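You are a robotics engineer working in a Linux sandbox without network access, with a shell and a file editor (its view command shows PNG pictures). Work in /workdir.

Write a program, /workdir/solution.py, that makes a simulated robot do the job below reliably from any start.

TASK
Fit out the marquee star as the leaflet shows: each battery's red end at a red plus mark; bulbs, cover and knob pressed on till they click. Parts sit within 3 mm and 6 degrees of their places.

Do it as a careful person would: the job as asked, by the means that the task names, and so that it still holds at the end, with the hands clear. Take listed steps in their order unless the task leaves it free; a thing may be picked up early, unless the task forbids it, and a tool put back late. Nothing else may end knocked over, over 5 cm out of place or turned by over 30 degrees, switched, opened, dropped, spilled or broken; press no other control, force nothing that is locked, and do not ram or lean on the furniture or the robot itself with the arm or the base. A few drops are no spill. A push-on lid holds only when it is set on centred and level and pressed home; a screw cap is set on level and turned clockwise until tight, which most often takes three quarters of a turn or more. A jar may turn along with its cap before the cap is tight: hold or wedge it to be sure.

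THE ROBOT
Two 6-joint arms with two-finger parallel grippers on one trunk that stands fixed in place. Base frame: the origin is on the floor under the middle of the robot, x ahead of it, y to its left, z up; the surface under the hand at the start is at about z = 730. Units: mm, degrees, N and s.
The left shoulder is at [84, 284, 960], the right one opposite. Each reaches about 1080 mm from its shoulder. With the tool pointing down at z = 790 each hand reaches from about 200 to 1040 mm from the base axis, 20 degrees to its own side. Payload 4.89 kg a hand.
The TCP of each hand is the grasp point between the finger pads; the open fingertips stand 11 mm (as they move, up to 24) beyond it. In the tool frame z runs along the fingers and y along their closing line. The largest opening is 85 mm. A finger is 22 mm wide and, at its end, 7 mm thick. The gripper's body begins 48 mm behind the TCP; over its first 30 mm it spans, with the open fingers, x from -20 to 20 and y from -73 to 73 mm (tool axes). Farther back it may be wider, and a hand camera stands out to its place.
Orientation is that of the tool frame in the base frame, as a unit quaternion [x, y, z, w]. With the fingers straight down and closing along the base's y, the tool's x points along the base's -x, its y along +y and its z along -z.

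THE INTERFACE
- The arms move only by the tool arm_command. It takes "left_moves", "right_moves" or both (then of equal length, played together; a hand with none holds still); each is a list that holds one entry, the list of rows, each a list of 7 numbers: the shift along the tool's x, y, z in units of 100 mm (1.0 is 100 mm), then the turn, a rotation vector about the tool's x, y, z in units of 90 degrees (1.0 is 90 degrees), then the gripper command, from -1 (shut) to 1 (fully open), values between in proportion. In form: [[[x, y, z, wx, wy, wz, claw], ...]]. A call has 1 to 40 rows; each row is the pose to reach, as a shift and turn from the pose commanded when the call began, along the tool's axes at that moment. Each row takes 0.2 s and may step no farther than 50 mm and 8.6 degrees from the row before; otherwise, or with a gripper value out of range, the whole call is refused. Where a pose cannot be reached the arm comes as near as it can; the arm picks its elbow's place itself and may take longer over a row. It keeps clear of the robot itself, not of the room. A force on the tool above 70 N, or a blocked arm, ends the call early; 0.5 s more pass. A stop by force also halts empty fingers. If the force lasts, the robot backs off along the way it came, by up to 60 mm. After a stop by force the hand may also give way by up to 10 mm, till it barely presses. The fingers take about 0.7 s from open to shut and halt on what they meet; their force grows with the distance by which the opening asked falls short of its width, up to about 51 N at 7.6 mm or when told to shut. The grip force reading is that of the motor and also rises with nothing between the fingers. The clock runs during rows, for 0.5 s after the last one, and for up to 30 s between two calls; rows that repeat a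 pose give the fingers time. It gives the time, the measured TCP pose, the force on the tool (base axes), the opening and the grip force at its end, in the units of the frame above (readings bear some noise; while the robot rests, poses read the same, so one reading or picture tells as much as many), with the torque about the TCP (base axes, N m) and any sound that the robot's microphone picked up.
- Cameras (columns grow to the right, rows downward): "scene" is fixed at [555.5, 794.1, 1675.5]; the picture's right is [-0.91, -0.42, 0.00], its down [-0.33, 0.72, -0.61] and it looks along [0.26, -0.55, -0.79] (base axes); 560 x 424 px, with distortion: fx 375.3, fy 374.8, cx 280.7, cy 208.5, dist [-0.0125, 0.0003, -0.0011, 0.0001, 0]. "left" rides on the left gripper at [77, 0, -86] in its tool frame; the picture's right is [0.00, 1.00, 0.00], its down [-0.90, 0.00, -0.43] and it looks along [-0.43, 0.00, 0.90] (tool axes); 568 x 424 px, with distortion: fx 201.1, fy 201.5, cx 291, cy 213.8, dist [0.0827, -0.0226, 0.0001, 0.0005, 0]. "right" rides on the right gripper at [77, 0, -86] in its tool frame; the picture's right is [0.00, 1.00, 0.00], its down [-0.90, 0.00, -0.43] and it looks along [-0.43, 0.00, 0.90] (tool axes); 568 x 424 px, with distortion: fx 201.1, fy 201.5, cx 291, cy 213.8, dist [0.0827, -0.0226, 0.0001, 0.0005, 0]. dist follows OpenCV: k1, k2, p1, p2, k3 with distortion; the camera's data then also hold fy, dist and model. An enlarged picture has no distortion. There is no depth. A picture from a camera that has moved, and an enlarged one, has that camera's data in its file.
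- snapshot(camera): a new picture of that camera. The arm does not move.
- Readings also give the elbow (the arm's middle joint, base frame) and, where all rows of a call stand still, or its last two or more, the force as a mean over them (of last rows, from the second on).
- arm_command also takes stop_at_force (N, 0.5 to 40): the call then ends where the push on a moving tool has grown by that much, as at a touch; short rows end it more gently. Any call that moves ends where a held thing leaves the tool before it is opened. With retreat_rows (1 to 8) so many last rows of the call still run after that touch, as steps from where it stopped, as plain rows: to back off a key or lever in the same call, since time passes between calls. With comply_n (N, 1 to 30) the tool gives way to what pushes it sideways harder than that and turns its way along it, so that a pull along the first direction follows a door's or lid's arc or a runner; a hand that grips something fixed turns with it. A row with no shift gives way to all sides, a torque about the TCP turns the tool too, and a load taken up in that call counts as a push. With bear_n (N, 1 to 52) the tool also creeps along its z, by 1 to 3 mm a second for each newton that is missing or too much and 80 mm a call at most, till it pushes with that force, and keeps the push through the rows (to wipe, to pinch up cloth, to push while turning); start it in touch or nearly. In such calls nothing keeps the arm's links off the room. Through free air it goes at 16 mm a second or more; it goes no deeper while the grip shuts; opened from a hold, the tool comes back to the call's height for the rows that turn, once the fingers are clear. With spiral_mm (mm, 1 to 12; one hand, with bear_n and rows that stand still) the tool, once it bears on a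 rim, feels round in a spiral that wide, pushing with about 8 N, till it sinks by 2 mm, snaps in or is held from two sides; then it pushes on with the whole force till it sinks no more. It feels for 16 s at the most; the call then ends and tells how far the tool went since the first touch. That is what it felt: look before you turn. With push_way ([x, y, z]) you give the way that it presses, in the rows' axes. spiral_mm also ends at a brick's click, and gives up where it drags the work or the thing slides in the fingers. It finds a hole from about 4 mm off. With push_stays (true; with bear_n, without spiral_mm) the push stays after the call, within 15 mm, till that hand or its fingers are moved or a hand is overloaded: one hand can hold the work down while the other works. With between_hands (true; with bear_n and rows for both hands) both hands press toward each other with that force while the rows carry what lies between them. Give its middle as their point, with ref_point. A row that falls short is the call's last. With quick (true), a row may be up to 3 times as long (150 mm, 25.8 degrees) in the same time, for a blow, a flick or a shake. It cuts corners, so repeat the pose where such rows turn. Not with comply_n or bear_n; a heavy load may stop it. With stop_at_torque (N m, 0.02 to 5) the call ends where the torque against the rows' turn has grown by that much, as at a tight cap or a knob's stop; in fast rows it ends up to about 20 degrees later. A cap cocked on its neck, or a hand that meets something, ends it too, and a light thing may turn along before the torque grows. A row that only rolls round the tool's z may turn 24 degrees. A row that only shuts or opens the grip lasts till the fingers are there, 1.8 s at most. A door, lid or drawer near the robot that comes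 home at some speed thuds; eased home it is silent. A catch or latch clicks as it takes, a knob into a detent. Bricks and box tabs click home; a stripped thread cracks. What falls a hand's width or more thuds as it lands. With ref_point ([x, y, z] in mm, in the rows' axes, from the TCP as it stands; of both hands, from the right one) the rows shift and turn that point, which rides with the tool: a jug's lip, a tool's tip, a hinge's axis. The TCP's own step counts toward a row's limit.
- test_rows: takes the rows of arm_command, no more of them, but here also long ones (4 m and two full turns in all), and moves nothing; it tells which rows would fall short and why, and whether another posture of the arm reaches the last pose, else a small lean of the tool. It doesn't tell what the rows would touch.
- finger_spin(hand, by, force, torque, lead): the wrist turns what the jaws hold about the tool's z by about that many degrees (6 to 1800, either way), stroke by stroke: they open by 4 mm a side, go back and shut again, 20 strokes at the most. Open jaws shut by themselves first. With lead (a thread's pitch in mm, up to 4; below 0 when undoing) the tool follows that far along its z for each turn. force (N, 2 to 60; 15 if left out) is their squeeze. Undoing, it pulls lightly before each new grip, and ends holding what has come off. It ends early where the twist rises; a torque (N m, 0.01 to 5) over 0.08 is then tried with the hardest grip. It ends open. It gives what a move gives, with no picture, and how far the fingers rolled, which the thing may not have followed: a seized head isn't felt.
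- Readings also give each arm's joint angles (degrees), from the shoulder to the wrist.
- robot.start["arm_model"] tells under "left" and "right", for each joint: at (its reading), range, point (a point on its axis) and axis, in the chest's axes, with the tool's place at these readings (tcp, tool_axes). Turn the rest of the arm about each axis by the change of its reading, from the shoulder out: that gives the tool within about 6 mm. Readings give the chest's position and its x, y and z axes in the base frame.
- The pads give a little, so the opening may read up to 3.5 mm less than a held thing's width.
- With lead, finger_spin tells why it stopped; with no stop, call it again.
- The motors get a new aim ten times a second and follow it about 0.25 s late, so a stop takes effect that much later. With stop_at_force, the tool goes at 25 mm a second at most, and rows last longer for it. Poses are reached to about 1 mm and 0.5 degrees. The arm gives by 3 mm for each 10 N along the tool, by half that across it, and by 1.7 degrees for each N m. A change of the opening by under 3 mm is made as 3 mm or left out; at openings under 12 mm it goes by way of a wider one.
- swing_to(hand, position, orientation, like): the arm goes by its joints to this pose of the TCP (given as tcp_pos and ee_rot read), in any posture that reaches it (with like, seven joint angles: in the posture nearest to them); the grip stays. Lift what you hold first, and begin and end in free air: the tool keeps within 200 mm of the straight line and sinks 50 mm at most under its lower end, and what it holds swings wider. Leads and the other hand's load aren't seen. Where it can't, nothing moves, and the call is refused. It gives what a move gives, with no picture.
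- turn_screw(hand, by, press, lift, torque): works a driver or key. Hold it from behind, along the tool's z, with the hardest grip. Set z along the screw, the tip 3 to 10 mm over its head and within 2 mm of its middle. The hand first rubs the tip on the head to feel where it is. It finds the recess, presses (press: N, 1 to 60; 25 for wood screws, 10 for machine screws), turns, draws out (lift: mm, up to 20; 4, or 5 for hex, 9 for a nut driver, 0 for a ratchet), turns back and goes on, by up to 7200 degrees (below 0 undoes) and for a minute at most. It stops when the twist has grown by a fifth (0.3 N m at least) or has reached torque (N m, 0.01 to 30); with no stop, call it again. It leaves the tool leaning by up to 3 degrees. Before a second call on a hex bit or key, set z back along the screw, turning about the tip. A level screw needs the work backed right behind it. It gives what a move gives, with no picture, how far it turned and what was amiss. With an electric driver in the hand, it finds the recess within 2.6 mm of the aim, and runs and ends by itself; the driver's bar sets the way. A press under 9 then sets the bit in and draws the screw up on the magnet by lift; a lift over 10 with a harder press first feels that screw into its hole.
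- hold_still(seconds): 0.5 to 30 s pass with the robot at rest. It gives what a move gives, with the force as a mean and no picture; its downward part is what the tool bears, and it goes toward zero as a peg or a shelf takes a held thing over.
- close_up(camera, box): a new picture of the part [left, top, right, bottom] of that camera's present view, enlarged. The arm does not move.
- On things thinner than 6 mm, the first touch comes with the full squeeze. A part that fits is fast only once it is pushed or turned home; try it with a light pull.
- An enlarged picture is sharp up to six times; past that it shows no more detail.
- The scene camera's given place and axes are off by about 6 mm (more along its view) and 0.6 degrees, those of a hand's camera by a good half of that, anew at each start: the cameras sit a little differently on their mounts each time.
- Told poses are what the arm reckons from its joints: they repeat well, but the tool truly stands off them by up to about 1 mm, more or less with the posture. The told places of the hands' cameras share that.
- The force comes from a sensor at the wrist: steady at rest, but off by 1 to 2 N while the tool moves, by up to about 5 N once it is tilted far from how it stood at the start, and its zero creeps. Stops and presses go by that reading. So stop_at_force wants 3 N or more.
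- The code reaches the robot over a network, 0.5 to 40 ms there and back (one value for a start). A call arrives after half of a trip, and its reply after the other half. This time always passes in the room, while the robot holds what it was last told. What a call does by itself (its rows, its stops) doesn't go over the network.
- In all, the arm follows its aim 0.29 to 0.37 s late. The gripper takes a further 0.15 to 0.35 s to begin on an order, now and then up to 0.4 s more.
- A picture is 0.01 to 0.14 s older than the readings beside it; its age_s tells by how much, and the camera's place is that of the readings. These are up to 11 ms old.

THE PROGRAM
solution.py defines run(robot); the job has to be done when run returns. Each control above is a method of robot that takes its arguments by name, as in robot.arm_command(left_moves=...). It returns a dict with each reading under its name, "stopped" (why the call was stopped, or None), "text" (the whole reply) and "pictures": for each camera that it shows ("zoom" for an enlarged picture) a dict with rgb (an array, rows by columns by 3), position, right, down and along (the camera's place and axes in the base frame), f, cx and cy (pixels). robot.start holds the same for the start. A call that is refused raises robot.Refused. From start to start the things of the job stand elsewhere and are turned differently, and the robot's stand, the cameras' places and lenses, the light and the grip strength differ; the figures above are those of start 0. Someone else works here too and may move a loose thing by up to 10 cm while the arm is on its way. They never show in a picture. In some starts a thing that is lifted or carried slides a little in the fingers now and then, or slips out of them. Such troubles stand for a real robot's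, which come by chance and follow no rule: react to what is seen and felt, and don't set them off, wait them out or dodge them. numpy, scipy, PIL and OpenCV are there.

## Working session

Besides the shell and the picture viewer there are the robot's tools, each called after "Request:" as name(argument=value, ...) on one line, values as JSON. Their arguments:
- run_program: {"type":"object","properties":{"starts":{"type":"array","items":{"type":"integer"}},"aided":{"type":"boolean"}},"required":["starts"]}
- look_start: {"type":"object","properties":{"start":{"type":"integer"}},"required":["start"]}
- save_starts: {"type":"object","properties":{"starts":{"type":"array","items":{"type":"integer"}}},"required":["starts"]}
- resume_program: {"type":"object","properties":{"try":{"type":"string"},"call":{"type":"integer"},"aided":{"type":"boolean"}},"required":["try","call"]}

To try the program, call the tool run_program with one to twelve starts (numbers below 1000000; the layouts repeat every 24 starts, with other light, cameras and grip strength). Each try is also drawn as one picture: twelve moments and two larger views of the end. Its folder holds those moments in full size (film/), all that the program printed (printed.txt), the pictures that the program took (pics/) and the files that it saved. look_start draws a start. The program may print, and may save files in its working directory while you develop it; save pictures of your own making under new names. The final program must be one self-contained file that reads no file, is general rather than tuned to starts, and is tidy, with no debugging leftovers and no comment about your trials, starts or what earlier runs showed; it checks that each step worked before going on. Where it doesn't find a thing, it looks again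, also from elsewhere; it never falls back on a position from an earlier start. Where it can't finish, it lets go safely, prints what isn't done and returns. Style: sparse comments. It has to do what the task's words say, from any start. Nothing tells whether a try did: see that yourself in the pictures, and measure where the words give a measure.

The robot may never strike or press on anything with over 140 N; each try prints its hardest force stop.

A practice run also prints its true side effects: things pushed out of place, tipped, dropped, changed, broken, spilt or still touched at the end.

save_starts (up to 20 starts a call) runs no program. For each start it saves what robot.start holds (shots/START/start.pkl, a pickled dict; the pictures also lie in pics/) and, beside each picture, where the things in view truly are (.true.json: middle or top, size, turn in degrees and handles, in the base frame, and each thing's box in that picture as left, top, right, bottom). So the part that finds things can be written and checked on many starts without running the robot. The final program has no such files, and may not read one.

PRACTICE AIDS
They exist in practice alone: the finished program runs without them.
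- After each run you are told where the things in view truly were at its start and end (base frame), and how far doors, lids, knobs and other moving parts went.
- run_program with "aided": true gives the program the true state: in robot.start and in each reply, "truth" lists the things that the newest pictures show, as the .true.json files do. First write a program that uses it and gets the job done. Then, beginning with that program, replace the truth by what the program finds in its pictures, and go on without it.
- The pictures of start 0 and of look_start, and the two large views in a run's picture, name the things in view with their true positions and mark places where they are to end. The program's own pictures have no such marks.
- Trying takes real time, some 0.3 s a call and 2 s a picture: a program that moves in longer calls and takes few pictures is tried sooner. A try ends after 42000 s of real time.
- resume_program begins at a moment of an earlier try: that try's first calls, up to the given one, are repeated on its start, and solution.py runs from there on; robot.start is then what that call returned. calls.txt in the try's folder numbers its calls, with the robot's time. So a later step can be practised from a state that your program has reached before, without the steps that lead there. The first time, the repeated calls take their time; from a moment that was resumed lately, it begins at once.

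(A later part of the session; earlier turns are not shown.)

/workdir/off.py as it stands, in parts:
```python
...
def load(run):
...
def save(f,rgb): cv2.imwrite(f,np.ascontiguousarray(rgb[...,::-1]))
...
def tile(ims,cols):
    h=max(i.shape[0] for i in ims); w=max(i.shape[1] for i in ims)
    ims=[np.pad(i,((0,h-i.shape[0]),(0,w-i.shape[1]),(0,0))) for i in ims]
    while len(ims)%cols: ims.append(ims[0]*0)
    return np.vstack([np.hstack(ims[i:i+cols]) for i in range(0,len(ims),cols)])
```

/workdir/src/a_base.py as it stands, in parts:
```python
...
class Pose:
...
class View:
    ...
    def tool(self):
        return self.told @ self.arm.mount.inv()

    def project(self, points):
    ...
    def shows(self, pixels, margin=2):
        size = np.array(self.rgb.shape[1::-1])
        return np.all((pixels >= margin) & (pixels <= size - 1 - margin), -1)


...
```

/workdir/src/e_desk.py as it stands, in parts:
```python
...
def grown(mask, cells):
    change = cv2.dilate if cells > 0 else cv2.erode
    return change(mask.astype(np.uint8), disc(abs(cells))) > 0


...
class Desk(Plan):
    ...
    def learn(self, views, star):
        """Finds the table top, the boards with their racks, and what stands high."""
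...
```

```bash
cd /workdir && cat src/e_desk.py src/f_plan.py
```

```text
# ---------------------------------------------------------------- the table and what stands on it

BOARD_TOP, RACK_TOP, CLUTTER_TOP, TALL = 9.0, 20.0, 24.0, 900.0
MARGINS = (0, 2, 4, 6, 10, 16)


def disc(radius):
    return cv2.getStructuringElement(cv2.MORPH_ELLIPSE, (2 * radius + 1,) * 2)


def grown(mask, cells):
    change = cv2.dilate if cells > 0 else cv2.erode
    return change(mask.astype(np.uint8), disc(abs(cells))) > 0


def patches(mask, least):
    labels, _ = ndimage.label(mask)
    sizes = np.bincount(labels.ravel())
    return [labels == k for k in np.argsort(-sizes) if k and sizes[k] >= least]


class Desk(Plan):
    def __init__(self):
        super().__init__((300, 1450), (-900, 1000), 2)
        self.top = self.boards = self.racks = self.bare = np.zeros(self.shape, bool)
        self.fixed = np.zeros(self.shape, np.float32)

    def oblong(self, mask):
        (x, y), size, yaw = cv2.minAreaRect(self.xy[mask].astype(np.float32))
        return self.polygon(cv2.boxPoints(((x, y), size, yaw)))

    def star_area(self, star):
        return self.polygon(star(star_polygon(146, 71)), False) | self.polygon(star(BASE))

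    def learn(self, views, star):
        """Finds the table top, the boards with their racks, and what stands high."""
        wood, mat, rack, beside_rack, pale, seen = np.zeros((6, *self.shape), bool)
        for view in views:
            grounds = view.colours.grounds()
            ground, valid = self.seen(view, TABLE, grounds)
            wood |= valid & (ground == 1)
            seen |= valid
            white = (np.abs(view.colours.chroma) < 0.04) & (view.colours.value > 90)
            pale |= valid & (self.seen(view, TABLE, white.astype(np.uint8))[0] > 0)
            ground, valid = self.seen(view, TABLE + BOARD_TOP, grounds)
            mat |= valid & (ground == 2)
            ground, valid = self.seen(view, TABLE + RACK_TOP, grounds)
            rack |= valid & (ground == 1)
            beside_rack |= valid & (ground == 2)
        own = self.star_area(star)
        level = grown(grown(grown(grown(wood | mat | own, 2), -2), -8), 8)
        top = next((patch for patch in patches(level, 20000) if patch[self.index(star.p)]), None)
        if top is None:
            raise Trouble("the table top was not seen")
        x, y = self.xy[..., 0], self.xy[..., 1]
        front = np.median(x[top.argmax(0), 0][top.any(0)])
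        near = top[(x[:, 0] > front + 20) & (x[:, 0] < front + 260)]
        right, left = np.median(y[0, near.argmax(1)]), np.median(y[0, ::-1][near[:, ::-1].argmax(1)])
        self.top = (x > front) & (y > right) & (y < left) & (x < x[top].max())
        self.boards = np.zeros(self.shape, bool)
        for patch in patches(grown(grown(mat & self.top & ~grown(own, 4), -3), 3), 5000):
            self.boards |= self.oblong(patch)
        self.racks = np.zeros(self.shape, bool)
        for patch in patches(grown(grown(rack & ~beside_rack & ~mat & grown(self.boards, -2), -2), 2), 150):
            self.racks |= self.oblong(patch)
        self.racks &= ~grown(beside_rack, -1)
        self.bare = self.top & np.where(self.boards, mat, wood)
        behind = self.top & (x > star.p[0] + 100) & ~grown(own | self.boards, 6)
        self.fixed = np.where(behind & grown(grown(~self.bare, -1), 1) & (x > front + 440), CLUTTER_TOP, 0).astype(np.float32)
        for patch in patches(grown(grown(grown(grown(pale & ~wood & behind, 2), -2), -6), 6), 2500):
            slope = np.cumsum(np.maximum.accumulate(grown(patch, 3), 0), 0) * self.cell * 1.2
            self.fixed = np.maximum(self.fixed, np.where(slope > 0, slope + 6, 0).astype(np.float32))
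            self.top = self.top & (slope == 0)
        self.fixed[((y < right - 10) | (y > left + 10)) & (x > front + 330) | (x > front + 680)] = TALL

    def trim(self, view):
        """A close view shows more exactly where the racks end."""
        ground, valid = self.seen(view, TABLE + RACK_TOP, view.colours.grounds())
        self.racks = self.racks & ~(valid & (ground == 2))

    def ground(self, point):
        return TABLE + BOARD_TOP * self.boards[self.index(point)]

    def relief(self, star, bodies):
        """The heights of everything, with the star and these convex bodies."""
        height = np.maximum(self.fixed, np.where(self.racks, RACK_TOP, BOARD_TOP * self.boards)).astype(np.float32)
        rim = self.polygon(star(star_polygon(146, 71)), False)
        height[rim] = RIM_TOP
        height[self.polygon(star(star_polygon(135, 65.5)), False)] = 12
        height += TABLE
        shaft = lathe([(3, BASE_TOP), (3, 34)], 8) + SHAFT_AT
        for body in [star(BASE), star(shaft)] + star_bodies(star) + list(bodies):
            levels = np.linspace(body[:, 2].mean(), body[:, 2].max(), 4)
            for low, high in zip([0, *levels[1:3]], levels[1:]):
                area = self.polygon(body[body[:, 2] >= low])
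                height[area] = np.maximum(height[area], high)
        return Relief(self, height)


class Relief:
    def __init__(self, plan, height):
        self.plan = plan
        self.heights = np.stack([cv2.dilate(height, disc(margin // plan.cell)) for margin in MARGINS])

    def gaps(self, points):
        i, j = self.plan.index(points)
        return points[:, 2] - self.heights[:, i, j]

    def room(self, points):
        """About how many mm of room the points have; a gap from above counts for more, as heights are known well."""
        return np.minimum(np.array(MARGINS)[:, None] + 1.0, 2.5 * self.gaps(points)).max(0).min()

    def lift(self, points):
        """By how much the points have to rise to pass well over everything."""
        return max(0.0, 14 - self.gaps(points)[-1].min())


@functools.lru_cache(None)
def hand_points(opening):
    """Points on the gripper and its camera, in the tool's frame."""
    tip, y = fingertip(opening), opening / 2
    back = tip - np.arange(3, 40, 4.0)
    finger = np.vstack([box(np.linspace(-8.5, 8.5, 6), (y + 0.5, y + 3.5, y + 7), (tip,)),
                        box((-11, 11), (y + 0.5, y + 3.5, y + 7), back),
                        box((-7.5, -2.5, 2.5, 7.5), (y + 10, y + 13), back[1:] + 1),
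                        box((-15, 0, 15), y + np.arange(0, 16, 5), (tip - 38, tip - 50)),
                        box((-12, 0, 12), y + np.arange(20, 34, 6), (tip - 44, tip - 54)),
                        box((-21, 21), np.linspace(6, y + 14, 6), (tip - 62, -60, -80)),
                        box((-15, 15), (y + 38, 70), (-55, -80))])
    camera = np.vstack([box((x,), (-19, -6, 6, 19), (z,)) for x, z in ((62, -89), (76, -83), (91, -77), (97, -92), (103, -106))])
    return np.vstack([finger, finger * (1, -1, 1), camera, lathe([(41, z) for z in (-97, -125, -160, -200)], 16)])


def arm_points(arm, pose, opening):
    middle, across, link = arm.wrist(pose.p, pose.z)
    joint = middle - arm.link * link
    forearm = joint - arm.offset * across
    joints = np.array([middle, joint, (joint + forearm) / 2, forearm - 0.2 * arm.offset * across])
    return np.vstack([pose(hand_points(round(opening))), (joints[:, None] + 58 * BALL).reshape(-1, 3)])


# ---------------------------------------------------------------- seats and grips

ARM_COLOURS = ("red", "blue", "orange", "purple", "green")
SLOT_X = 11.5
GAP = 4.5


class Seat:
    def __init__(self, name, sort, pose, socket=None):
        self.name, self.sort, self.kind, self.pose, self.socket = name, sort, sort[0], pose, socket
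        self.done = False


def leaflet_steps(colours, plus_sides):
    """The seats in the star's frame, step by step."""
    bulbs = [Seat(f"{place} {paint} bulb", (BULB, (paint,)), Pose(at + SOCKET_TOP * Z), k) for k, (at, paint, place) in
             enumerate(zip(SOCKETS, colours, ["middle"] + ["inner"] * 5 + ["outer"] * 5))]
    batteries = [Seat(f"{place} battery", (BATTERY, ("blue", "red")),
                      Pose(BAY_AT + (x, 0, BASE_TOP + 7), axes_from(side * Y, -Z)))
                 for place, x, side in zip(("far", "near"), (SLOT_X, -SLOT_X), plus_sides)]
    knob = Seat("knob", (KNOB, ("pink",)), Pose(SHAFT_AT + BASE_TOP * Z))
    cover = Seat("cover", (COVER, ("teal",)), Pose(BAY_AT + BASE_TOP * Z, turn(Z, 90)))
    return [bulbs[:1], bulbs[1:6], bulbs[6:], batteries, [knob, cover]]


def plus_sides(views, star):
    """Toward which side of the star the red plus mark lies in the far and in the near slot."""
    def redness(x, y):
        spots = star(box((x - 3, x + 3), (y - 3, y + 3), (BASE_TOP,)) + BAY_AT)
        pixels = [(view, view.project(spots).round().astype(int)) for view in views]
        return sum(view.colours.strength("red")[uv[:, 1], uv[:, 0]].mean() for view, uv in pixels if view.shows(uv).all())
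    return [1 if redness(x, 19) > redness(x, -19) else -1 for x in (SLOT_X, -SLOT_X)]


class Grip:
    """The tool's pose in a part's frame: tilted from the part's axis, with the fingertips depth mm past a point on it."""

    def __init__(self, width, height, tilt, depth, flip=False, cost=0.0, spin=0):
        R = leaning(spin, tilt) @ turn(Z, 180 * flip)
        self.tool = Pose(height * Z - (fingertip(width) - depth) * R[:, 2], R)
        self.width, self.cost = width, cost


def seating_grips(kind):
    """Grips in which a part can go into its seat."""
    if kind is BATTERY:
        return [Grip(14, 0, tilt, 3 - abs(tilt - 90) / 12, flip, abs(tilt - 90) / 4) for tilt in (90, 78, 102) for flip in (0, 1)]
    if kind is COVER:
        return [Grip(width, 10, tilt, 3 - tilt / 8, cost=cost + tilt / 8, spin=spin)
                for width, spin, cost in ((51, 0, 0), (69, 90, 1.5)) for tilt in (0, 15)]
    width = 27.5 if kind is BULB else 22
    return [Grip(width, 11, 35, 5), Grip(width, 11, 25, 5, cost=0.5)]


def moving_grips(kind):
    """Grips in which a part can be laid down elsewhere."""
    if kind not in (BULB, KNOB):
        return seating_grips(kind)
    width = 27.5 if kind is BULB else 22
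    return [Grip(width, 9, tilt, depth - abs(tilt - 90) / 15, flip, (5.5 - depth) / 3 + abs(tilt - 90) / 50)
            for tilt in (90, 70, 110, 55, 125) for depth in (5.5, 3) for flip in (0, 1)] + [
        Grip(width, 11, tilt, 5, cost=0.5) for tilt in (0, 20, 35)]


def alike(kind, pose, step=12):
    """The poses in which a part looks the same."""
    if kind is COVER:
        return [pose, pose @ Pose(R=turn(Z, 180))]
    level = Pose(pose.p, axes_from(pose.z, -Z if abs(pose.z[2]) < 0.99 else X))
    return [level @ Pose(R=turn(Z, spin)) for spin in range(0, 360, step)]


def posture_cost(arm, pose):
    """Grows toward the ends of the arm's reach; None beyond them or with the fingers too flat."""
    if pose.z[2] > -0.4 or abs(pose.y[2]) > 0.45 or not arm.reaches(pose):
        return None
    return 4 * abs(pose.y[2]) + max(0, 50 - arm.slack(pose)) / 30 + max(0, abs(arm.roll(pose)) - 120) / 60


def best_pose(arm, poses, opening, relief, enough=7):
    """The pose with the most room and the easiest posture: (cost, room, pose), or None."""
    best = None
    for pose in poses:
        cost = posture_cost(arm, pose)
        if cost is not None and (best is None or cost - enough < best[0]):
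            room = relief.room(arm_points(arm, pose, opening))
            cost -= min(room, enough) + min(room, 17) / 20
            if best is None or cost < best[0]:
                best = (cost, room, pose)
    return best


def seat_poses(seat, star):
    pose = star @ seat.pose
    return [pose] if seat.kind is BATTERY else alike(seat.kind, pose)


def standoff(kind):
    """How far above its seat a part is let go."""
    return {BULB: 4.5, BATTERY: 3.2, KNOB: 5.0, COVER: 3.5}[kind]


def seating(arm, seat, star, tool, width, relief):
    """The best tool pose for setting in a part that is held with the tool so placed in its frame."""
    poses = [(pose @ tool).shifted(standoff(seat.kind) * Z) for pose in seat_poses(seat, star)]
    best = best_pose(arm, poses, width + 4, relief)
    return best if best and best[1] > -6 else None


def picking(arm, kind, pose, grip, relief):
    return best_pose(arm, [p @ grip.tool for p in alike(kind, pose)], grip.width + 2 * GAP, relief)


def resting(kind, spot, yaw, upright):
    """The pose of a part that rests on the ground at this spot."""
    if upright:
        return Pose(spot, turn(Z, yaw))
    R = axes_from(heading(yaw), -Z)
    return Pose(spot + kind.body[:, 0].max() * Z - R @ kind.middle, R)
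```

```bash
cd /workdir && cat src/g_job.py src/dev.py
```

```text
# ---------------------------------------------------------------- the job

class Job:
    def __init__(self, robot):
        self.robot = robot
        self.arms = [Arm(robot, "left"), Arm(robot, "right")]
        self.desk = Desk()
        self.star, self.steps, self.parts, self.decoys = None, [], [], []
        self.busy = None

    @property
    def seats(self):
        return [seat for step in self.steps for seat in step]

    def seated(self):
        return [seat for seat in self.seats if seat.done]

    def relief(self, without=None):
        bodies = [(self.star @ seat.pose)(seat.kind.body) for seat in self.seated()]
        for part in self.parts + self.decoys:
            if part is not without and part.pose:
                bodies += [part.pose(piece) for piece in part.kind.pieces]
            elif part is not without:
                radius = {COVER: 38, BATTERY: 20}.get(part.kind, 16)
                bodies.append(lathe([(radius, -14), (radius, 8), (radius - 6, 18)], 12) + part.at)
        return self.desk.relief(self.star, bodies)

    # ------------------------------------------------------------ moving about

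    def parking(self, arm):
        return Pose([470, 0.9 * arm.shoulder[1], 960], leaning(0, 0))

    def use(self, arm):
        """Sends the other arm out of the way."""
        if self.busy not in (None, arm):
            self.travel(self.busy, self.parking(self.busy))
        self.busy = arm

    def route(self, arm, goals, load):
        """Poses through the goals, raised so that hand and load pass over everything, or None."""
        relief = self.relief()
        way = [arm.pose]
        for goal in goals:
            way += arm.between(way[-1], goal, 25)
        for k, pose in enumerate(way[1:-1], 1):
            inward = unit((arm.shoulder - pose.p) * (1, 1, 0))
            way[k] = arm.rolled(pose.p + 1.2 * max(0, 12 - arm.slack(pose)) * inward, pose.z, arm.roll(pose))
        points = [np.vstack([arm_points(arm, pose, arm.opening), pose(load)]) for pose in way]
        lifts = np.array([relief.lift(p) for p in points])
        lifts[[0, -1]] = np.where(lifts[[0, -1]] > 200, 0, lifts[[0, -1]])
        if lifts.max() > 200:
            return None
        lifts = ndimage.maximum_filter1d(lifts, 3, mode="nearest")
        lifts = np.minimum(np.maximum.accumulate(lifts), np.maximum.accumulate(lifts[::-1])[::-1])
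        way = [pose.shifted(lift * Z) for pose, lift in zip(way, lifts)]
        return way[int(lifts[0] < 1):] + (goals[-1:] if lifts[-1] else [])

    def travel(self, arm, goal, load=np.zeros((0, 3))):
        if self.star is None:
            way = [goal]
        else:
            clear = Pose([self.star.p[0] - 130, self.star.p[1] + arm.shoulder[1] / 2, TABLE + 110], leaning(0, 0))
            clear = arm.rolled(clear.p, clear.z, (arm.roll(arm.pose) + arm.roll(goal)) / 2)
            way = self.route(arm, [goal], load) or self.route(arm, [clear, goal], load)
            if way is None:
                raise Trouble("no free way")
        if not arm.go(*way, rest=2):
            raise Trouble(f"stopped on the way: {arm.reply['stopped']}")
        if np.linalg.norm(arm.pose.p - goal.p) > 8:
            raise Trouble("the arm fell short")

    def vantage(self, arm, point, sight, distance, offs=(-6, 8, 24), like=None):
        """A free tool pose from which the camera sees the point about along the line of sight."""
        relief, like = self.relief(), like or arm.pose
        options = []
        for way, tilt, off in itertools.product(range(-180, 180, 30), range(-30, 51, 10), offs):
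            pose = arm.aimed(point, distance, leaning(way, tilt), off)
            miss = angle(point - pose(arm.mount.p), sight)
            if miss < 50:
                options.append((miss + angle(pose.x, like.x) / 12 + abs(tilt) / 10, len(options), pose))
        for _, _, pose in sorted(options):
            if arm.reaches(pose) and relief.lift(arm_points(arm, pose, 85)) == 0:
                return pose
        raise Trouble("no place to look from")

    # ------------------------------------------------------------ looking about

    def find_star(self):
        for (x, y), arm in itertools.product(((700, 100), (780, -80), (780, 280), (620, 0)), self.arms):
            goal = Pose([x, y + arm.shoulder[1] / 6, 990], leaning(0, 10))
            self.use(arm)
            self.travel(arm, goal)
            view = arm.snapshot()
            star = spot_star(view)
            if star:
                outlines = self.landmarks(view, star)
                x = fit_outlines(outlines, lambda x: self.landmark_bodies(slid(star, x)), [20, 20, 1, 8], (9, 6, 3, 2))
                if agreement(outlines) > 0.55:
                    self.star = slid(star, x)
                    return
        raise Trouble("the star was not found")

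    def landmark_bodies(self, star):
        return star_bodies(star) + [(star @ seat.pose)(seat.kind.body) for seat in self.seated()]

    def landmarks(self, view, star, held=()):
        """Outlines of the empty sockets, the bay and the parts that are in place."""
        seated, first = self.seated(), len(SOCKETS) + 1
        bodies = self.landmark_bodies(star)
        outlines = star_outlines(view, star, [seat.socket for seat in seated], any(seat.kind is COVER for seat in seated))
        for k, seat in enumerate(seated):
            if seat.kind is not BATTERY and view.shows(view.project(bodies[first + k].mean(0))):
                seen = (lambda spots, eye: over_rim(spots, eye, star)) if seat.kind is BULB else None
                outlines.append(part_outline(view, seat.sort, first + k, seen=seen))
        hidden = silhouette(view, held, 8)
        distance = [np.linalg.norm(body.mean(0) - view.pose.p) for body in bodies]
        for outline in outlines:
            nearer = [bodies[k] for k in range(first, len(bodies)) if distance[k] < distance[outline.body]]
            outline.hidden = outline.hidden | hidden | silhouette(view, nearer, 3)
        return outlines

    def track_star(self, view, held=()):
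        """Fits the star's pose to a close view; tells whether it was found there."""
        star = Pose([*self.star.p[:2], view.arm.level], self.star.R)
        for reaches in ((4, 2, 1), (9, 6, 3, 1.5, 1)):
            outlines = self.landmarks(view, star, held)
            x = fit_outlines(outlines, lambda x: self.landmark_bodies(slid(star, x)), [10, 10, 0.5, 4], reaches)
            if agreement(outlines) > 0.6 and sum(o.agreed for o in outlines) > 40:
                self.star = slid(star, x)
                return True
        return False

    def calibrate(self, arm):
        """Takes the star from several sides to learn how the hand's camera sits."""
        self.use(arm)
        middle, views = self.star([-45, 0, 20]), []
        ahead = bearing(middle - arm.shoulder)
        for way, tilt, off in ((0, 15, 22), (90, 10, 20), (0, 35, -3), (-90, 10, 20), (-150, -25, 5)):
            poses = (arm.aimed(middle, 240, turn(heading(ahead + 90), -more) @ leaning(ahead + way, tilt), off)
                     for more in (0, 10, 20, 30))
            pose = next((pose for pose in poses if arm.reaches(pose)), None)
            if pose:
                self.travel(arm, pose)
                views.append(arm.close_up(middle, 115))
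        star, agreed = calibrate(arm, views, self.star) if len(views) > 2 else (None, 0)
        if agreed < 0.6:
            raise Trouble(f"the {arm.side} camera could not be calibrated")
        self.star, arm.level, arm.white = star, star.p[2], white_of(views, star)
        return views

    def overview(self, arm, nudge=0):
        """Wide pictures of the arm's side of the table."""
        self.use(arm)
        arm.grip(85)
        side, views = np.sign(arm.shoulder[1]), []
        for ahead, out, tilt in ((-20, 70, 12), (0, 330, 18), (-130, 330 + 70 * (side > 0), 0)):
            pose = Pose([self.star.p[0] + ahead - 40 + nudge, self.star.p[1] + side * (out - nudge), TABLE + 250], leaning(0, tilt))
            while not arm.reaches(pose):
                pose = pose.shifted(-20 * X)
            self.travel(arm, pose)
            views.append(arm.snapshot())
        return views

    def note(self, views, afresh=False):
        """Adds the parts that the views show to those that are known."""
        if afresh:
            self.parts = []
        for sort in SORTS:
            spots = [(view.on_level(uv, TABLE + 21)[0], -view.rays(uv)[0, 2], thickness, area)
                     for view in views for uv, thickness, area in spots_of(view, sort)]
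            for at, steep, thickness, _ in sorted(spots, key=lambda spot: -spot[1]):
                known = [(p.at, 30 / steep) for p in self.parts if p.sort == sort] + [(p.at, 25) for p in self.decoys if p.sort == sort]
                known += [(self.star(seat.pose.p), 32 / steep) for seat in self.seated() if sort[1][0] in seat.sort[1]]
                if self.desk.top[self.desk.index(at)] and all(np.hypot(*(at - p)[:2]) > r for p, r in known):
                    doubt = 3 * (self.desk.fixed[self.desk.index(at)] > 0) + 4 * (steep < 0.65)
                    self.parts.append(Part(sort, at, -doubt - (sort[0] is BULB) * max(0, 13 - thickness)))

    def survey(self, nudge=0):
        arms = sorted(self.arms, key=lambda arm: arm is not self.busy)
        self.note([view for arm in arms for view in self.overview(arm, nudge)], afresh=True)

    def prepare(self):
        self.find_star()
        close, wide = [], []
        for arm in sorted(self.arms, key=lambda arm: arm is not self.busy):
            close += self.calibrate(arm)
            wide += self.overview(arm)
        self.desk.learn(wide, self.star)
        self.steps = leaflet_steps(("yellow",) + 2 * ARM_COLOURS, plus_sides(close, self.star))
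        self.note(wide)

    def nearest_arm(self, point):
        return min(self.arms, key=lambda arm: np.linalg.norm(point - arm.shoulder) - 60 * (arm is self.busy))

    def inspect(self, part):
        """Measures a part, and its neighbours, from two sides; tells whether it was there."""
        arm = self.nearest_arm(part.at)
        self.use(arm)
        if arm.opening < 80:
            arm.grip(85)
        radius = 85 if part.kind is COVER else 65
        ahead = unit((part.at - arm.shoulder) * (1, 1, 0))
        self.travel(arm, self.vantage(arm, part.at, -Z, 185, like=Pose(R=leaning(bearing(ahead), 0))))
        views = [arm.close_up(part.at, radius)]
        if not spots_of(views[0], part.sort):
            self.parts.remove(part)
            self.note([arm.snapshot()])
            return False
        sight = turn(np.cross(ahead, Z), 32) @ unit(part.at - views[0].pose.p)
        self.travel(arm, self.vantage(arm, part.at, sight, 185))
        views.append(arm.close_up(part.at, radius))
        self.desk.trim(views[0])
        found = []
        for other in parts_in(views):
            whole = all(view.shows(view.project(other.at + (40 if other.kind is COVER else 17) * BALL)).all() for view in views)
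            if whole and not any(np.linalg.norm(other.at - (self.star @ s.pose)(s.kind.middle)) < 14 for s in self.seated()):
                pose = measure(views, other.sort, other.at)
                if pose and all(np.linalg.norm(pose(other.kind.middle) - p.at) > 11 for p in found):
                    other.put(pose)
                    found.append(other)
        same = min((p for p in found if p.sort == part.sort), key=lambda p: np.linalg.norm(p.at - part.at), default=None)
        self.parts = [p for p in self.parts if p is not part and
                      all(np.hypot(*(p.at - q.at)[:2]) > (30 if p.sort == q.sort else 14) for q in found)]
        self.parts += [part if p is same else p for p in found]
        if same is None:
            self.decoys.append(part)
            return False
        part.put(same.pose)
        if part.kind is KNOB:
            self.orient_knob(arm, part, views)
        if part.kind is COVER and part.pose.z[2] < 0:
            part.put(part.pose @ Pose(2 * COVER.middle, turn(X, 180)))
        return True

    def orient_knob(self, arm, part, views):
        """Finds out at which end the knob's hole is."""
        seen = [hole_shown(view, part.pose) for view in views]
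        for axis in sorted((part.pose.z, -part.pose.z), key=lambda axis: -axis @ (part.at - arm.shoulder)):
            if not any(end for _, end in seen):
                self.travel(arm, self.vantage(arm, part.at, unit(axis - 0.9 * Z), 170))
                seen = [hole_shown(arm.close_up(part.at, 30), part.pose)]
        hole, end = next(((hole, end) for hole, end in seen[::-1] if end), (None, 0))
        if not end:
            raise Trouble("the knob's ends were not seen")
        if hole == (end > 0):
            part.put(part.pose @ Pose(2 * KNOB.middle, turn(X, 180)))

    def fetchable(self, seat):
        """A measured part for the seat."""
        surveys = 0
        for _ in range(12):
            parts = [part for part in self.parts if part.sort == seat.sort]
            if parts:
                part = max(parts, key=lambda p: p.rating - 2 * p.failures - np.linalg.norm(p.at - self.star.p) / 200)
                if self.inspect(part):
                    return part
            elif surveys < 3:
                self.decoys = self.decoys if surveys == 0 else []
                self.survey((0, -70, 60)[surveys])
                surveys += 1
        raise Trouble("no such part was found")

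    # ------------------------------------------------------------ picking and laying

    def useful_grips(self, seat, relief):
        """The arms and grips that can fill the seat, with the cost of it."""
        options = [(arm, grip, seating(arm, seat, self.star, grip.tool, grip.width, relief))
                   for arm in self.arms for grip in seating_grips(seat.kind)]
        options = [(best[0] + grip.cost, arm, grip) for arm, grip, best in options if best]
        if not options:
            raise Trouble("its place is out of reach")
        least = min(cost for cost, _, _ in options)
        return [(cost - least, arm, grip) for cost, arm, grip in options]

    def choose_pick(self, part, seat):
        """The arm, grip and tool pose to take a part with, and whether it can go straight to its seat."""
        relief = self.relief(without=part)
        options = [(cost, arm, grip, True) for cost, arm, grip in self.useful_grips(seat, relief)]
        options += [(3.5 + grip.cost, arm, grip, False) for arm in self.arms for grip in moving_grips(part.kind)]
        best = None
        for cost, arm, grip, direct in options:
            if best is None or cost - 8 < best[0]:
                pick = picking(arm, part.kind, part.pose, grip, relief)
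                cost += 0.5 * (arm is not self.busy)
                if pick and pick[1] > -8 and (best is None or cost + pick[0] < best[0]):
                    best = (cost + pick[0], arm, grip, pick[2], direct)
        if best is None:
            raise Trouble("it cannot be gripped where it lies")
        return best[1:]

    def pick(self, arm, part, grip, tool):
        """Takes the part; gives its pose in the tool's frame."""
        self.use(arm)
        arm.set_opening(min(85, grip.width + 2 * GAP))
        above = (34 if part.kind is BULB else 30) * Z
        self.travel(arm, tool.shifted(above))
        view = arm.close_up(part.at, 55 if part.kind is COVER else 36)
        pose, agreed = refine([view], part.sort, part.pose, [1.5, 1.5, 0.4, 1, 1, 2])
        if agreed < 0.45:
            raise Trouble("it is not where it was")
        at = pose(part.kind.middle)
        tool = tool.shifted(at - part.at)
        part.put(part.pose.shifted(at - part.at))
        arm.go(tool.shifted(above))
        if not arm.go(tool, step=5, stop_at_force=6) and np.linalg.norm(arm.pose.p - tool.p) > 2.5:
            raise Trouble("the fingers met something")
        held = arm.pose.inv() @ part.pose
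        arm.grip(0 if grip.width < 20 else grip.width - 9)
        if not grip.width - 5 < arm.opening < grip.width + 3:
            raise Trouble("the grip missed")
        self.parts.remove(part)
        arm.holding = grip.width
        if not arm.go(arm.pose.shifted(25 * Z), step=10):
            raise Trouble("it was lost in lifting")
        return self.centred(part.kind, held)

    @staticmethod
    def centred(kind, held):
        """The pose in the tool's frame once the pads have squared the part between them."""
        middle = held(kind.middle) * (1, 0, 1)
        R = axes_from(held.z * (1, 0, 1), (held.x if kind is COVER else np.cross(Y, held.z)))
        if kind is COVER:
            R = axes_from(R[:, 2], min((X, -X, Y, -Y), key=lambda axis: angle(axis, held.x)))
        return Pose(middle - R @ kind.middle, R)

    def check_hold(self, arm, part, held):
        """The part's pose in the tool's frame as the camera shows it."""
        if arm.opening < arm.holding - 5:
            raise Trouble("it slipped out")
        view = arm.close_up((arm.pose @ held)(part.kind.middle), 45 if part.kind is COVER else 32)
        mask, tool = view.colours.mask(part.paints), view.tool
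        about, back = held @ Pose(part.kind.middle), Pose(-part.kind.middle)

        def moved(x):
            return nudged(about, x) @ back

        def fitted(start, spread):
            outline = part_outline(view, part.sort)
            x = fit_outlines([outline], lambda x: [(tool @ moved(x))(part.kind.body)], spread, (3, 1.5, 1, 0.6), start=start)
            return x, agreement([outline])

        x, agreed = fitted(None, [1.2, 0.5, 1.2, 0.5, 3, 0.5])
        if agreed < 0.8 or np.linalg.norm(x[:3]) > 1.5 or abs(x[4]) > 3:
            slides = [np.array([dx, 0, dz, 0, pitch, 0.0]) for dx in (-8, -4, 0, 4, 8) for dz in (-4, 0, 4, 8) for pitch in range(-30, 31, 10)]
            slides.sort(key=lambda s: -overlap(view, mask, (tool @ moved(s))(part.kind.body)))
            x, agreed = max((fitted(start, [8, 0.5, 8, 0.5, 30, 0.5]) for start in [x] + slides[:2]), key=lambda fit: fit[1])
        print("   hold", np.round(x, 1), round(agreed, 2), arm.opening)
        if agreed < 0.45:
            raise Trouble("it sits badly in the fingers")
        return moved(x)

    def release(self, arm, width):
        arm.grip(min(85, max(arm.opening + 3.5, width + 4)))
        arm.holding = None
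        arm.go(arm.pose.shifted(8 * Z), step=4, rest=0)
        arm.go(arm.pose.shifted(25 * Z), rest=0)

    def lay_down(self, arm, part, held, seat):
        """Lays the held part on a free spot, turned so that it can be taken from there to its seat."""
        kind, desk, relief = part.kind, self.desk, self.relief()
        useful = sorted(self.useful_grips(seat, relief), key=lambda option: option[0])[:4]
        flat = (relief.heights[0] == TABLE + BOARD_TOP * desk.boards) & desk.top & (grown(desk.boards, -2) | ~grown(desk.boards, 2))
        free = ndimage.distance_transform_edt(flat) * desk.cell - (20 if kind is COVER else 0)
        inland = ndimage.distance_transform_edt(desk.top) * desk.cell
        cost = (np.maximum(0, 45 - free) * 8 + np.maximum(0, 110 - inland) * 4 + np.linalg.norm(desk.xy - arm.pose.p[:2], axis=2) / 2
                + np.abs(desk.xy[..., 1] - self.star.p[1]) / 3 + desk.xy[..., 0] / 4)
        cost, spots = np.where((free > 24) & (inland > 45), cost, np.inf)[::8, ::8], desk.xy[::8, ::8].reshape(-1, 2)
        tool, best = held.inv(), None
        for k in np.argsort(cost.ravel())[:250]:
            base = cost.ravel()[k] / 100
            if not np.isfinite(base) or (best and base - 16 > best[0]):
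                break
            spot = np.append(spots[k], desk.ground(spots[k]) + arm.level - TABLE)
            for yaw, upright in itertools.product(range(0, 360, 20), {COVER: (True,), KNOB: (True, False)}.get(kind, (False,))):
                rest = resting(kind, spot, yaw, upright)
                drop = best_pose(arm, [rest @ tool, rest @ Pose(R=turn(Z, 180)) @ tool], arm.holding + 8, relief)
                if drop is None or drop[1] < 2:
                    continue
                for extra, other, grip in useful:
                    take = best_pose(other, [rest @ grip.tool], grip.width + 2 * GAP, relief)
                    if take and take[1] > 2:
                        total = base + drop[0] + take[0] + extra + 0.5 * (other is not arm)
                        if best is None or total < best[0]:
                            best = (total, drop[2])
        if best is None:
            raise Trouble("there is no spot to lay it down")
        self.travel(arm, best[1].shifted(22 * Z), held(kind.solid))
        held = self.check_hold(arm, part, held)
        lowest = (best[1] @ held)(kind.solid)[:, 2].min()
        goal = best[1].shifted((desk.ground((best[1] @ held).p) + arm.level - TABLE - lowest) * Z)
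        arm.go(goal.shifted(5 * Z), step=8, rest=0)
        arm.go(goal.shifted(-1.2 * Z), step=1.5, stop_at_force=3)
        part.put(arm.pose @ held)
        self.release(arm, arm.holding + 4)
        self.parts.append(part)

    # ------------------------------------------------------------ setting in

    def set_in(self, arm, part, held, seat):
        """Brings the held part to its seat and lets go of it there."""
        kind, relief = part.kind, self.relief()
        best = seating(arm, seat, self.star, held.inv(), arm.holding, relief)
        if best is None:
            return self.lay_down(arm, part, held, seat)
        spin = (self.star @ seat.pose).inv() @ best[2].shifted(-standoff(kind) * Z) @ held
        for attempt in range(3):
            lookout = (self.star @ seat.pose @ spin @ held.inv()).shifted(48 * Z)
            aside = lookout.shifted(-(35 if kind is COVER else 15) * unit(lookout.x * (1, 1, 0)))
            self.travel(arm, aside if arm.reaches(aside) else lookout, held(kind.solid))
            held = self.check_hold(arm, part, held)
            if not self.track_star(arm.close_up(self.star(seat.pose.p), 75), [(arm.pose @ held)(p) for p in kind.pieces]):
                raise Trouble("the star is not where it was")
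            home = self.star @ seat.pose @ spin @ held.inv()
            entry = {BULB: 14, KNOB: 15}.get(kind, 10)
            arm.go(home.shifted((entry + 22) * Z), home.shifted((entry + 3) * Z), step=12)
            arm.go(home.shifted(entry * Z))
            arm.go(home.shifted((standoff(kind) - 0.5) * Z), step=1.5, rest=2, stop_at_force=8)
            height = arm.pose.p[2] - home.p[2]
            print("   set", np.round(arm.pose.p - home.p, 1), arm.force, arm.reply["stopped"], arm.reply.get("sound"))
            if height < standoff(kind) + 2:
                return self.release(arm, arm.holding)
            arm.go(arm.pose.shifted(20 * Z), step=10)
        raise Trouble("it does not go in")

    def press(self, arm, seat):
        """Presses a part home with the shut fingertips."""
        top = self.star(seat.pose(seat.kind.body)[:, 2].max() * Z + seat.pose.p * (1, 1, 0))
        tip, relief, poses = fingertip(0), self.relief(), []
        for tilt, way in itertools.product((0, 15, 25, 35), range(0, 360, 15)):
            R = leaning(way, tilt)
            poses.append(Pose(top - R @ (9.5 * (tilt > 0), 0, tip - 0.5 * (tilt > 0)), R))
        costs = [(posture_cost(arm, pose), pose) for pose in poses]
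        costs = [(cost + angle(pose.z, -Z) / 30 + angle(pose.y, arm.pose.y) / 100, k) for k, (cost, pose) in enumerate(costs) if cost is not None]
        pose = next((poses[k] for _, k in sorted(costs) if relief.room(arm_points(arm, poses[k], 0)) > 3), None)
        if pose is None:
            raise Trouble("it cannot be pressed")
        arm.set_opening(0)
        self.travel(arm, pose.shifted(22 * Z))
        arm.go(pose.shifted(10 * Z), rest=0)
        for dz in np.arange(6, -14, -2.0):
            arm.go(pose.shifted(dz * Z), step=2, rest=2)
            print("   press", dz, np.round(arm.pose.p - pose.p, 1), arm.force, arm.reply["stopped"], [l for l in arm.reply["text"].split("\n") if "sound" in l or "click" in l])
            if arm.force[2] > 45 or "click" in arm.reply["text"]:
                break
        arm.go(pose.shifted(25 * Z), step=10, rest=0)
        seat.done = True

    def fill(self, seat):
        for _ in range(3):
            part = self.fetchable(seat)
            arm, grip, tool, direct = self.choose_pick(part, seat)
            print("  pick", arm.side, direct, np.round(part.at), np.round(part.pose.z, 2), np.round(tool.z, 2))
            held = self.pick(arm, part, grip, tool)
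            if direct:
                self.set_in(arm, part, held, seat)
                if part not in self.parts:
                    return self.press(arm, seat)
            else:
                self.lay_down(arm, part, held, seat)

    def work(self):
        self.prepare()
        for seat in self.seats:
            self.fill(seat)
        self.travel(self.busy, self.parking(self.busy))


def run(robot):
    Job(robot).work()


import pickle as _pk, traceback as _tb, sys as _sys, time as _time
np.set_printoptions(precision=2, suppress=True, linewidth=200)
_LOG, _N, _JOB = [], [0], []
def keep(tag, v, **kw):
    _LOG.append(dict(tag=tag, png=cv2.imencode('.jpg', v.rgb, [cv2.IMWRITE_JPEG_QUALITY, 95, cv2.IMWRITE_JPEG_SAMPLING_FACTOR, cv2.IMWRITE_JPEG_SAMPLING_FACTOR_444])[1], told=(v.told.p, v.told.R), f=v.f, c=v.c, dist=v.dist, side=v.arm.side if v.arm else None,
                     opening=v.opening, mount=(v.arm.mount.p, v.arm.mount.R) if v.arm else None, white=v.arm.white if v.arm else None, call=_N[0],
                     corr=(v.arm.correction.p, v.arm.correction.R) if v.arm else None, **kw))
    return v
class _Robot:
    def __init__(s, r): s._r, s.start, s.Refused, s.truth = r, r.start, r.Refused, None
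    def __getattr__(s, n):
        def f(**kw):
            _N[0] += 1
            out = getattr(s._r, n)(**kw)
            s.truth = out.get('truth')
            if n == 'arm_command':
                extra = [l for l in out['text'].split('\n') if not l.startswith(('t:', 'left_', 'right_', 'chest', 'left joints', 'right joints', 'truth'))]
                if extra or out['stopped']: print('    [%d] t=%.0f %s %s' % (_N[0], out['t'], _sys._getframe(3).f_code.co_name, extra))
            return out
        return f
def _wrap(name):
    old = getattr(Arm, name)
    def f(self, *a, **k):
        v = old(self, *a, **k); j = _JOB[0]
        return keep(_sys._getframe(1).f_code.co_name, v, args=a, truth=self.robot.truth, star=j.star and (j.star.p, j.star.R), done=[s.name for s in j.seated()])
    setattr(Arm, name, f)
_wrap('snapshot'); _wrap('close_up')
_init = Job.__init__
def _ji(self, robot):
    _JOB.append(self); _init(self, robot)
Job.__init__ = _ji
_fill = Job.fill
def _jf(self, seat):
    print('== %s [call %d, view %d]' % (seat.name, _N[0], len(_LOG))); return _fill(self, seat)
Job.fill = _jf
_run = run
def run(robot):
    t = _time.time()
    try: _run(_Robot(robot))
    except Exception: print(_tb.format_exc()[-900:])
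    finally:
        print('real', round(_time.time() - t), 'cpu', round(_time.process_time()), 'views', len(_LOG))
        _pk.dump(_LOG, open('views.pkl', 'wb'))
```

```bash
cd /workdir && ls runs/009*/ runs/009*/film && cat runs/009*/printed.txt | cut -c1-400 && tail -12 runs/009*/calls.txt | cut -c1-300
```

```text
runs/009_start0/:
calls.txt
film
film.png
pics
printed.txt
solution.py
views.pkl

runs/009_start0/film:
00_0s.png
01_6s.png
02_20s.png
03_26s.png
04_32s.png
05_37s.png
06_53s.png
07_58s.png
08_65s.png
09_74s.png
10_87s.png
11_87s.png
== middle yellow bulb [call 38, view 17]
  pick right False [ 856. -371.  742.] [-0.59 -0.81  0.02] [ 0.32 -0.26 -0.91]
    [46] t=87 pick ["stopped in row 8 (right hand): the force on the tool changed by as much as was asked; the commanded pose now lies on the row's line, as far along as the tool got"]
Traceback (most recent call last):
  File "solution.py", line 1478, in run
    try: _run(_Robot(robot))
         ~~~~^^^^^^^^^^^^^^^
  File "solution.py", line 1437, in run
    Job(robot).work()
    ~~~~~~~~~~~~~~~^^
  File "solution.py", line 1432, in work
    self.fill(seat)
    ~~~~~~~~~^^^^^^
  File "solution.py", line 1473, in _jf
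    print('== %s [call %d, view %d]' % (seat.name, _N[0], len(_LOG))); return _fill(self, seat)
                                                                              ~~~~~^^^^^^^^^^^^
  File "solution.py", line 1421, in fill
    held = self.pick(arm, part, grip, tool)
  File "solution.py", line 1274, in pick
    raise Trouble("the fingers met something")
<run_path>.Trouble: the fingers met something

real 74 cpu 7 views 20
35 65.3 s arm_command
36 65.4 s snapshot
37 67.7 s arm_command
38 67.8 s snapshot
39 74.1 s arm_command
40 74.1 s close_up
41 80.5 s arm_command
42 80.6 s close_up
43 83.8 s arm_command
44 83.9 s close_up
45 85.0 s arm_command
46 87.3 s arm_command
```

```bash
cd /workdir && cat > /tmp/v.py <<'E'
from off import *
vs,arms=load('009')
print([(i,v.tag,v.d['call']) for i,v in enumerate(vs)])
ims=[v.rgb for v in vs[-4:]]+[cv2.imread('runs/009_start0/film/11_87s.png')[...,::-1]]
print([i.shape for i in ims])
save('/tmp/a.png',tile(ims[:4],2))
for t in vs[-1].d['truth']: print(t)
E
./py /tmp/v.py | cut -c1-300
```

```text
[(0, 'find_star', 2), (1, 'calibrate', 4), (2, 'calibrate', 6), (3, 'calibrate', 8), (4, 'calibrate', 10), (5, 'calibrate', 12), (6, 'overview', 16), (7, 'overview', 18), (8, 'overview', 20), (9, 'calibrate', 23), (10, 'calibrate', 25), (11, 'calibrate', 27), (12, 'calibrate', 29), (13, 'calibrate',
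[(424, 568, 3), (421, 568, 3), (421, 568, 3), (421, 568, 3), (400, 640, 3)]
{'name': 'marquee star', 'centre': [799.0, 100.0, 747.0], 'size': [276.0, 315.0, 34.0], 'yaw': -90.0, 'tilt': 0, 'foot_top_z': [730.0, 764.0]}
{'name': 'star battery', 'centre': [699.0, -145.0, 750.0], 'size': [50.0, 14.0, 14.0], 'yaw': -90.0, 'tilt': 9, 'foot_top_z': [742.0, 758.0]}
{'name': 'star battery', 'centre': [699.0, -250.0, 750.0], 'size': [50.0, 14.0, 14.0], 'yaw': -90.0, 'tilt': 9, 'foot_top_z': [742.0, 758.0]}
{'name': 'marquee bulb', 'centre': [861.0, -367.0, 744.0], 'size': [28.0, 27.0, 38.0], 'yaw': -36.0, 'tilt': 90, 'foot_top_z': [730.0, 757.0]}
{'name': 'marquee bulb', 'centre': [831.0, 485.0, 753.0], 'size': [28.0, 27.0, 38.0], 'yaw': -111.0, 'tilt': 90, 'foot_top_z': [739.0, 766.0]}
{'name': 'marquee bulb', 'centre': [785.0, -135.0, 758.0], 'size': [28.0, 27.0, 38.0], 'yaw': -90.0, 'tilt': 0, 'foot_top_z': [739.0, 777.0]}
{'name': 'marquee bulb', 'centre': [906.0, 545.0, 753.0], 'size': [28.0, 27.0, 38.0], 'yaw': -37.0, 'tilt': 90, 'foot_top_z': [739.0, 766.0]}
{'name': 'marquee bulb', 'centre': [865.0, -135.0, 758.0], 'size': [28.0, 27.0, 38.0], 'yaw': -90.0, 'tilt': 0, 'foot_top_z': [739.0, 777.0]}
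{'name': 'marquee bulb', 'centre': [740.0, 413.0, 753.0], 'size': [28.0, 27.0, 38.0], 'yaw': -111.0, 'tilt': 90, 'foot_top_z': [739.0, 766.0]}
{'name': 'marquee bulb', 'centre': [784.0, -265.0, 753.0], 'size': [28.0, 27.0, 38.0], 'yaw': 46.0, 'tilt': 90, 'foot_top_z': [739.0, 766.0]}
{'name': 'marquee bulb', 'centre': [741.0, 622.0, 744.0], 'size': [28.0, 27.0, 38.0], 'yaw': 125.0, 'tilt': 90, 'foot_top_z': [729.0, 759.0]}
{'name': 'marquee bulb', 'centre': [979.0, -325.0, 744.0], 'size': [28.0, 27.0, 38.0], 'yaw': -6.0, 'tilt': 90, 'foot_top_z': [728.0, 760.0]}
{'name': 'marquee bulb', 'centre': [740.0, 367.0, 753.0], 'size': [28.0, 27.0, 38.0], 'yaw': 149.0, 'tilt': 90, 'foot_top_z': [736.0, 769.0]}
{'name': 'marquee bulb', 'centre': [884.0, 221.0, 744.0], 'size': [28.0, 27.0, 38.0], 'yaw': 60.0, 'tilt': 90, 'foot_top_z': [730.0, 757.0]}
{'name': 'battery cover', 'centre': [665.0, 344.0, 748.0], 'size': [69.0, 51.0, 19.0], 'yaw': 25.0, 'tilt': 0, 'foot_top_z': [739.0, 758.0]}
{'name': 'dimmer knob', 'centre': [627.0, 267.0, 741.0], 'size': [22.0, 22.0, 18.0], 'yaw': 125.0, 'tilt': 90, 'foot_top_z': [727.0, 754.0]}
```

View /tmp/a.png

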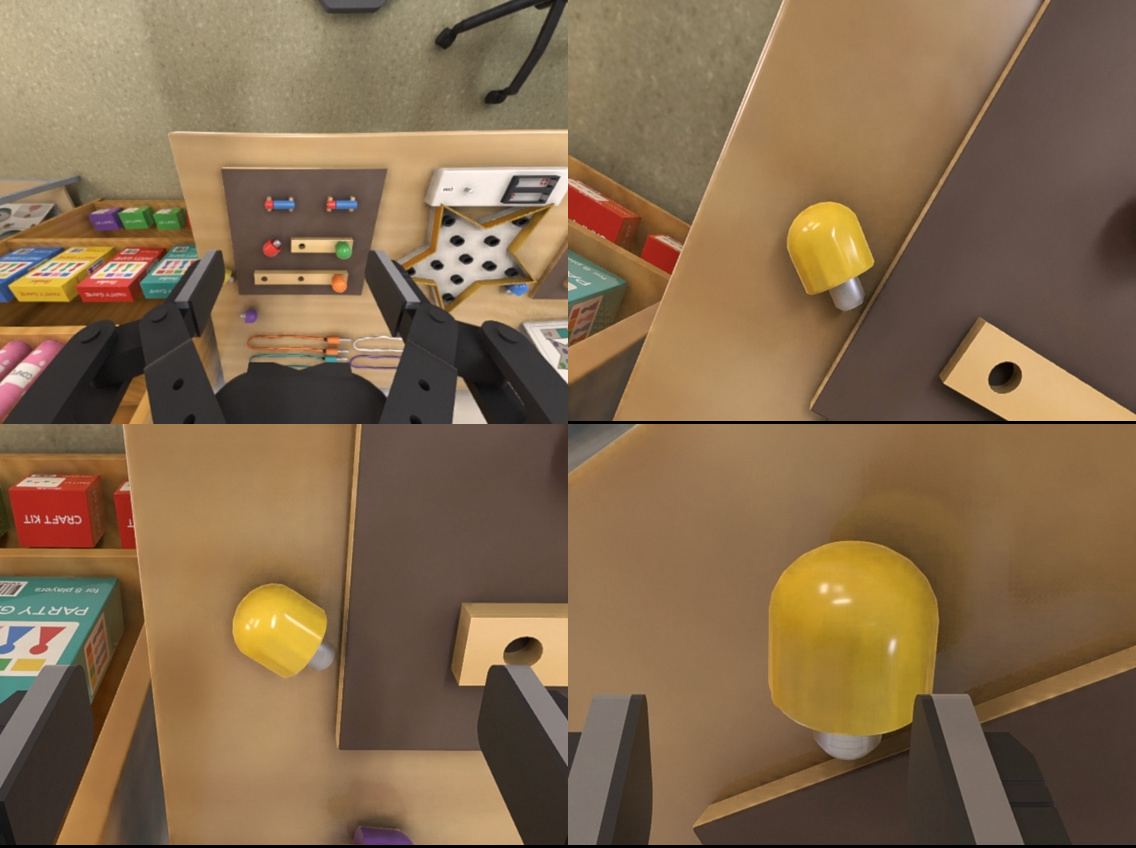

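```bash
cd /workdir && cat > /tmp/v.py <<'E'
from off import *
vs,arms=load('009')
for v in vs: v.arm.correction=Pose(*[w for w in vs if w.arm is v.arm][-1].d['corr']); v.arm.white=[w for w in vs if w.arm is v.arm][-1].d['white']
star=Pose(*vs[-1].d['star']); print(star.p)
d=Desk(); d.learn([v for v in vs if v.tag=='overview'],star)
ims=[]
for v in vs[-4:]:
    im=v.rgb.copy()
    for m,z,c in ((d.boards,9,(0,255,0)),(d.racks,20,(0,255,255)),(d.top,0,(255,0,0))):
        e=m&~grown(m,-1)
        uv=v.project(np.column_stack([d.xy[e],np.full(e.sum(),730+z)]))
        for p in uv[v.shows(uv)].astype(int): cv2.circle(im,tuple(map(int,p)),1,c,-1)
    ims.append(im)
save('/tmp/a.png',tile(ims,2))
print(vs[-1].tool.p, vs[-1].tool.R, vs[-1].opening)
E
./py /tmp/v.py | cut -c1-300
```

```text
[811.97  99.8  728.15]
[ 853.34 -360.64  795.12] [[-0.59 -0.74  0.31]
 [-0.81  0.54 -0.25]
 [ 0.02 -0.4  -0.91]] 36.9
```

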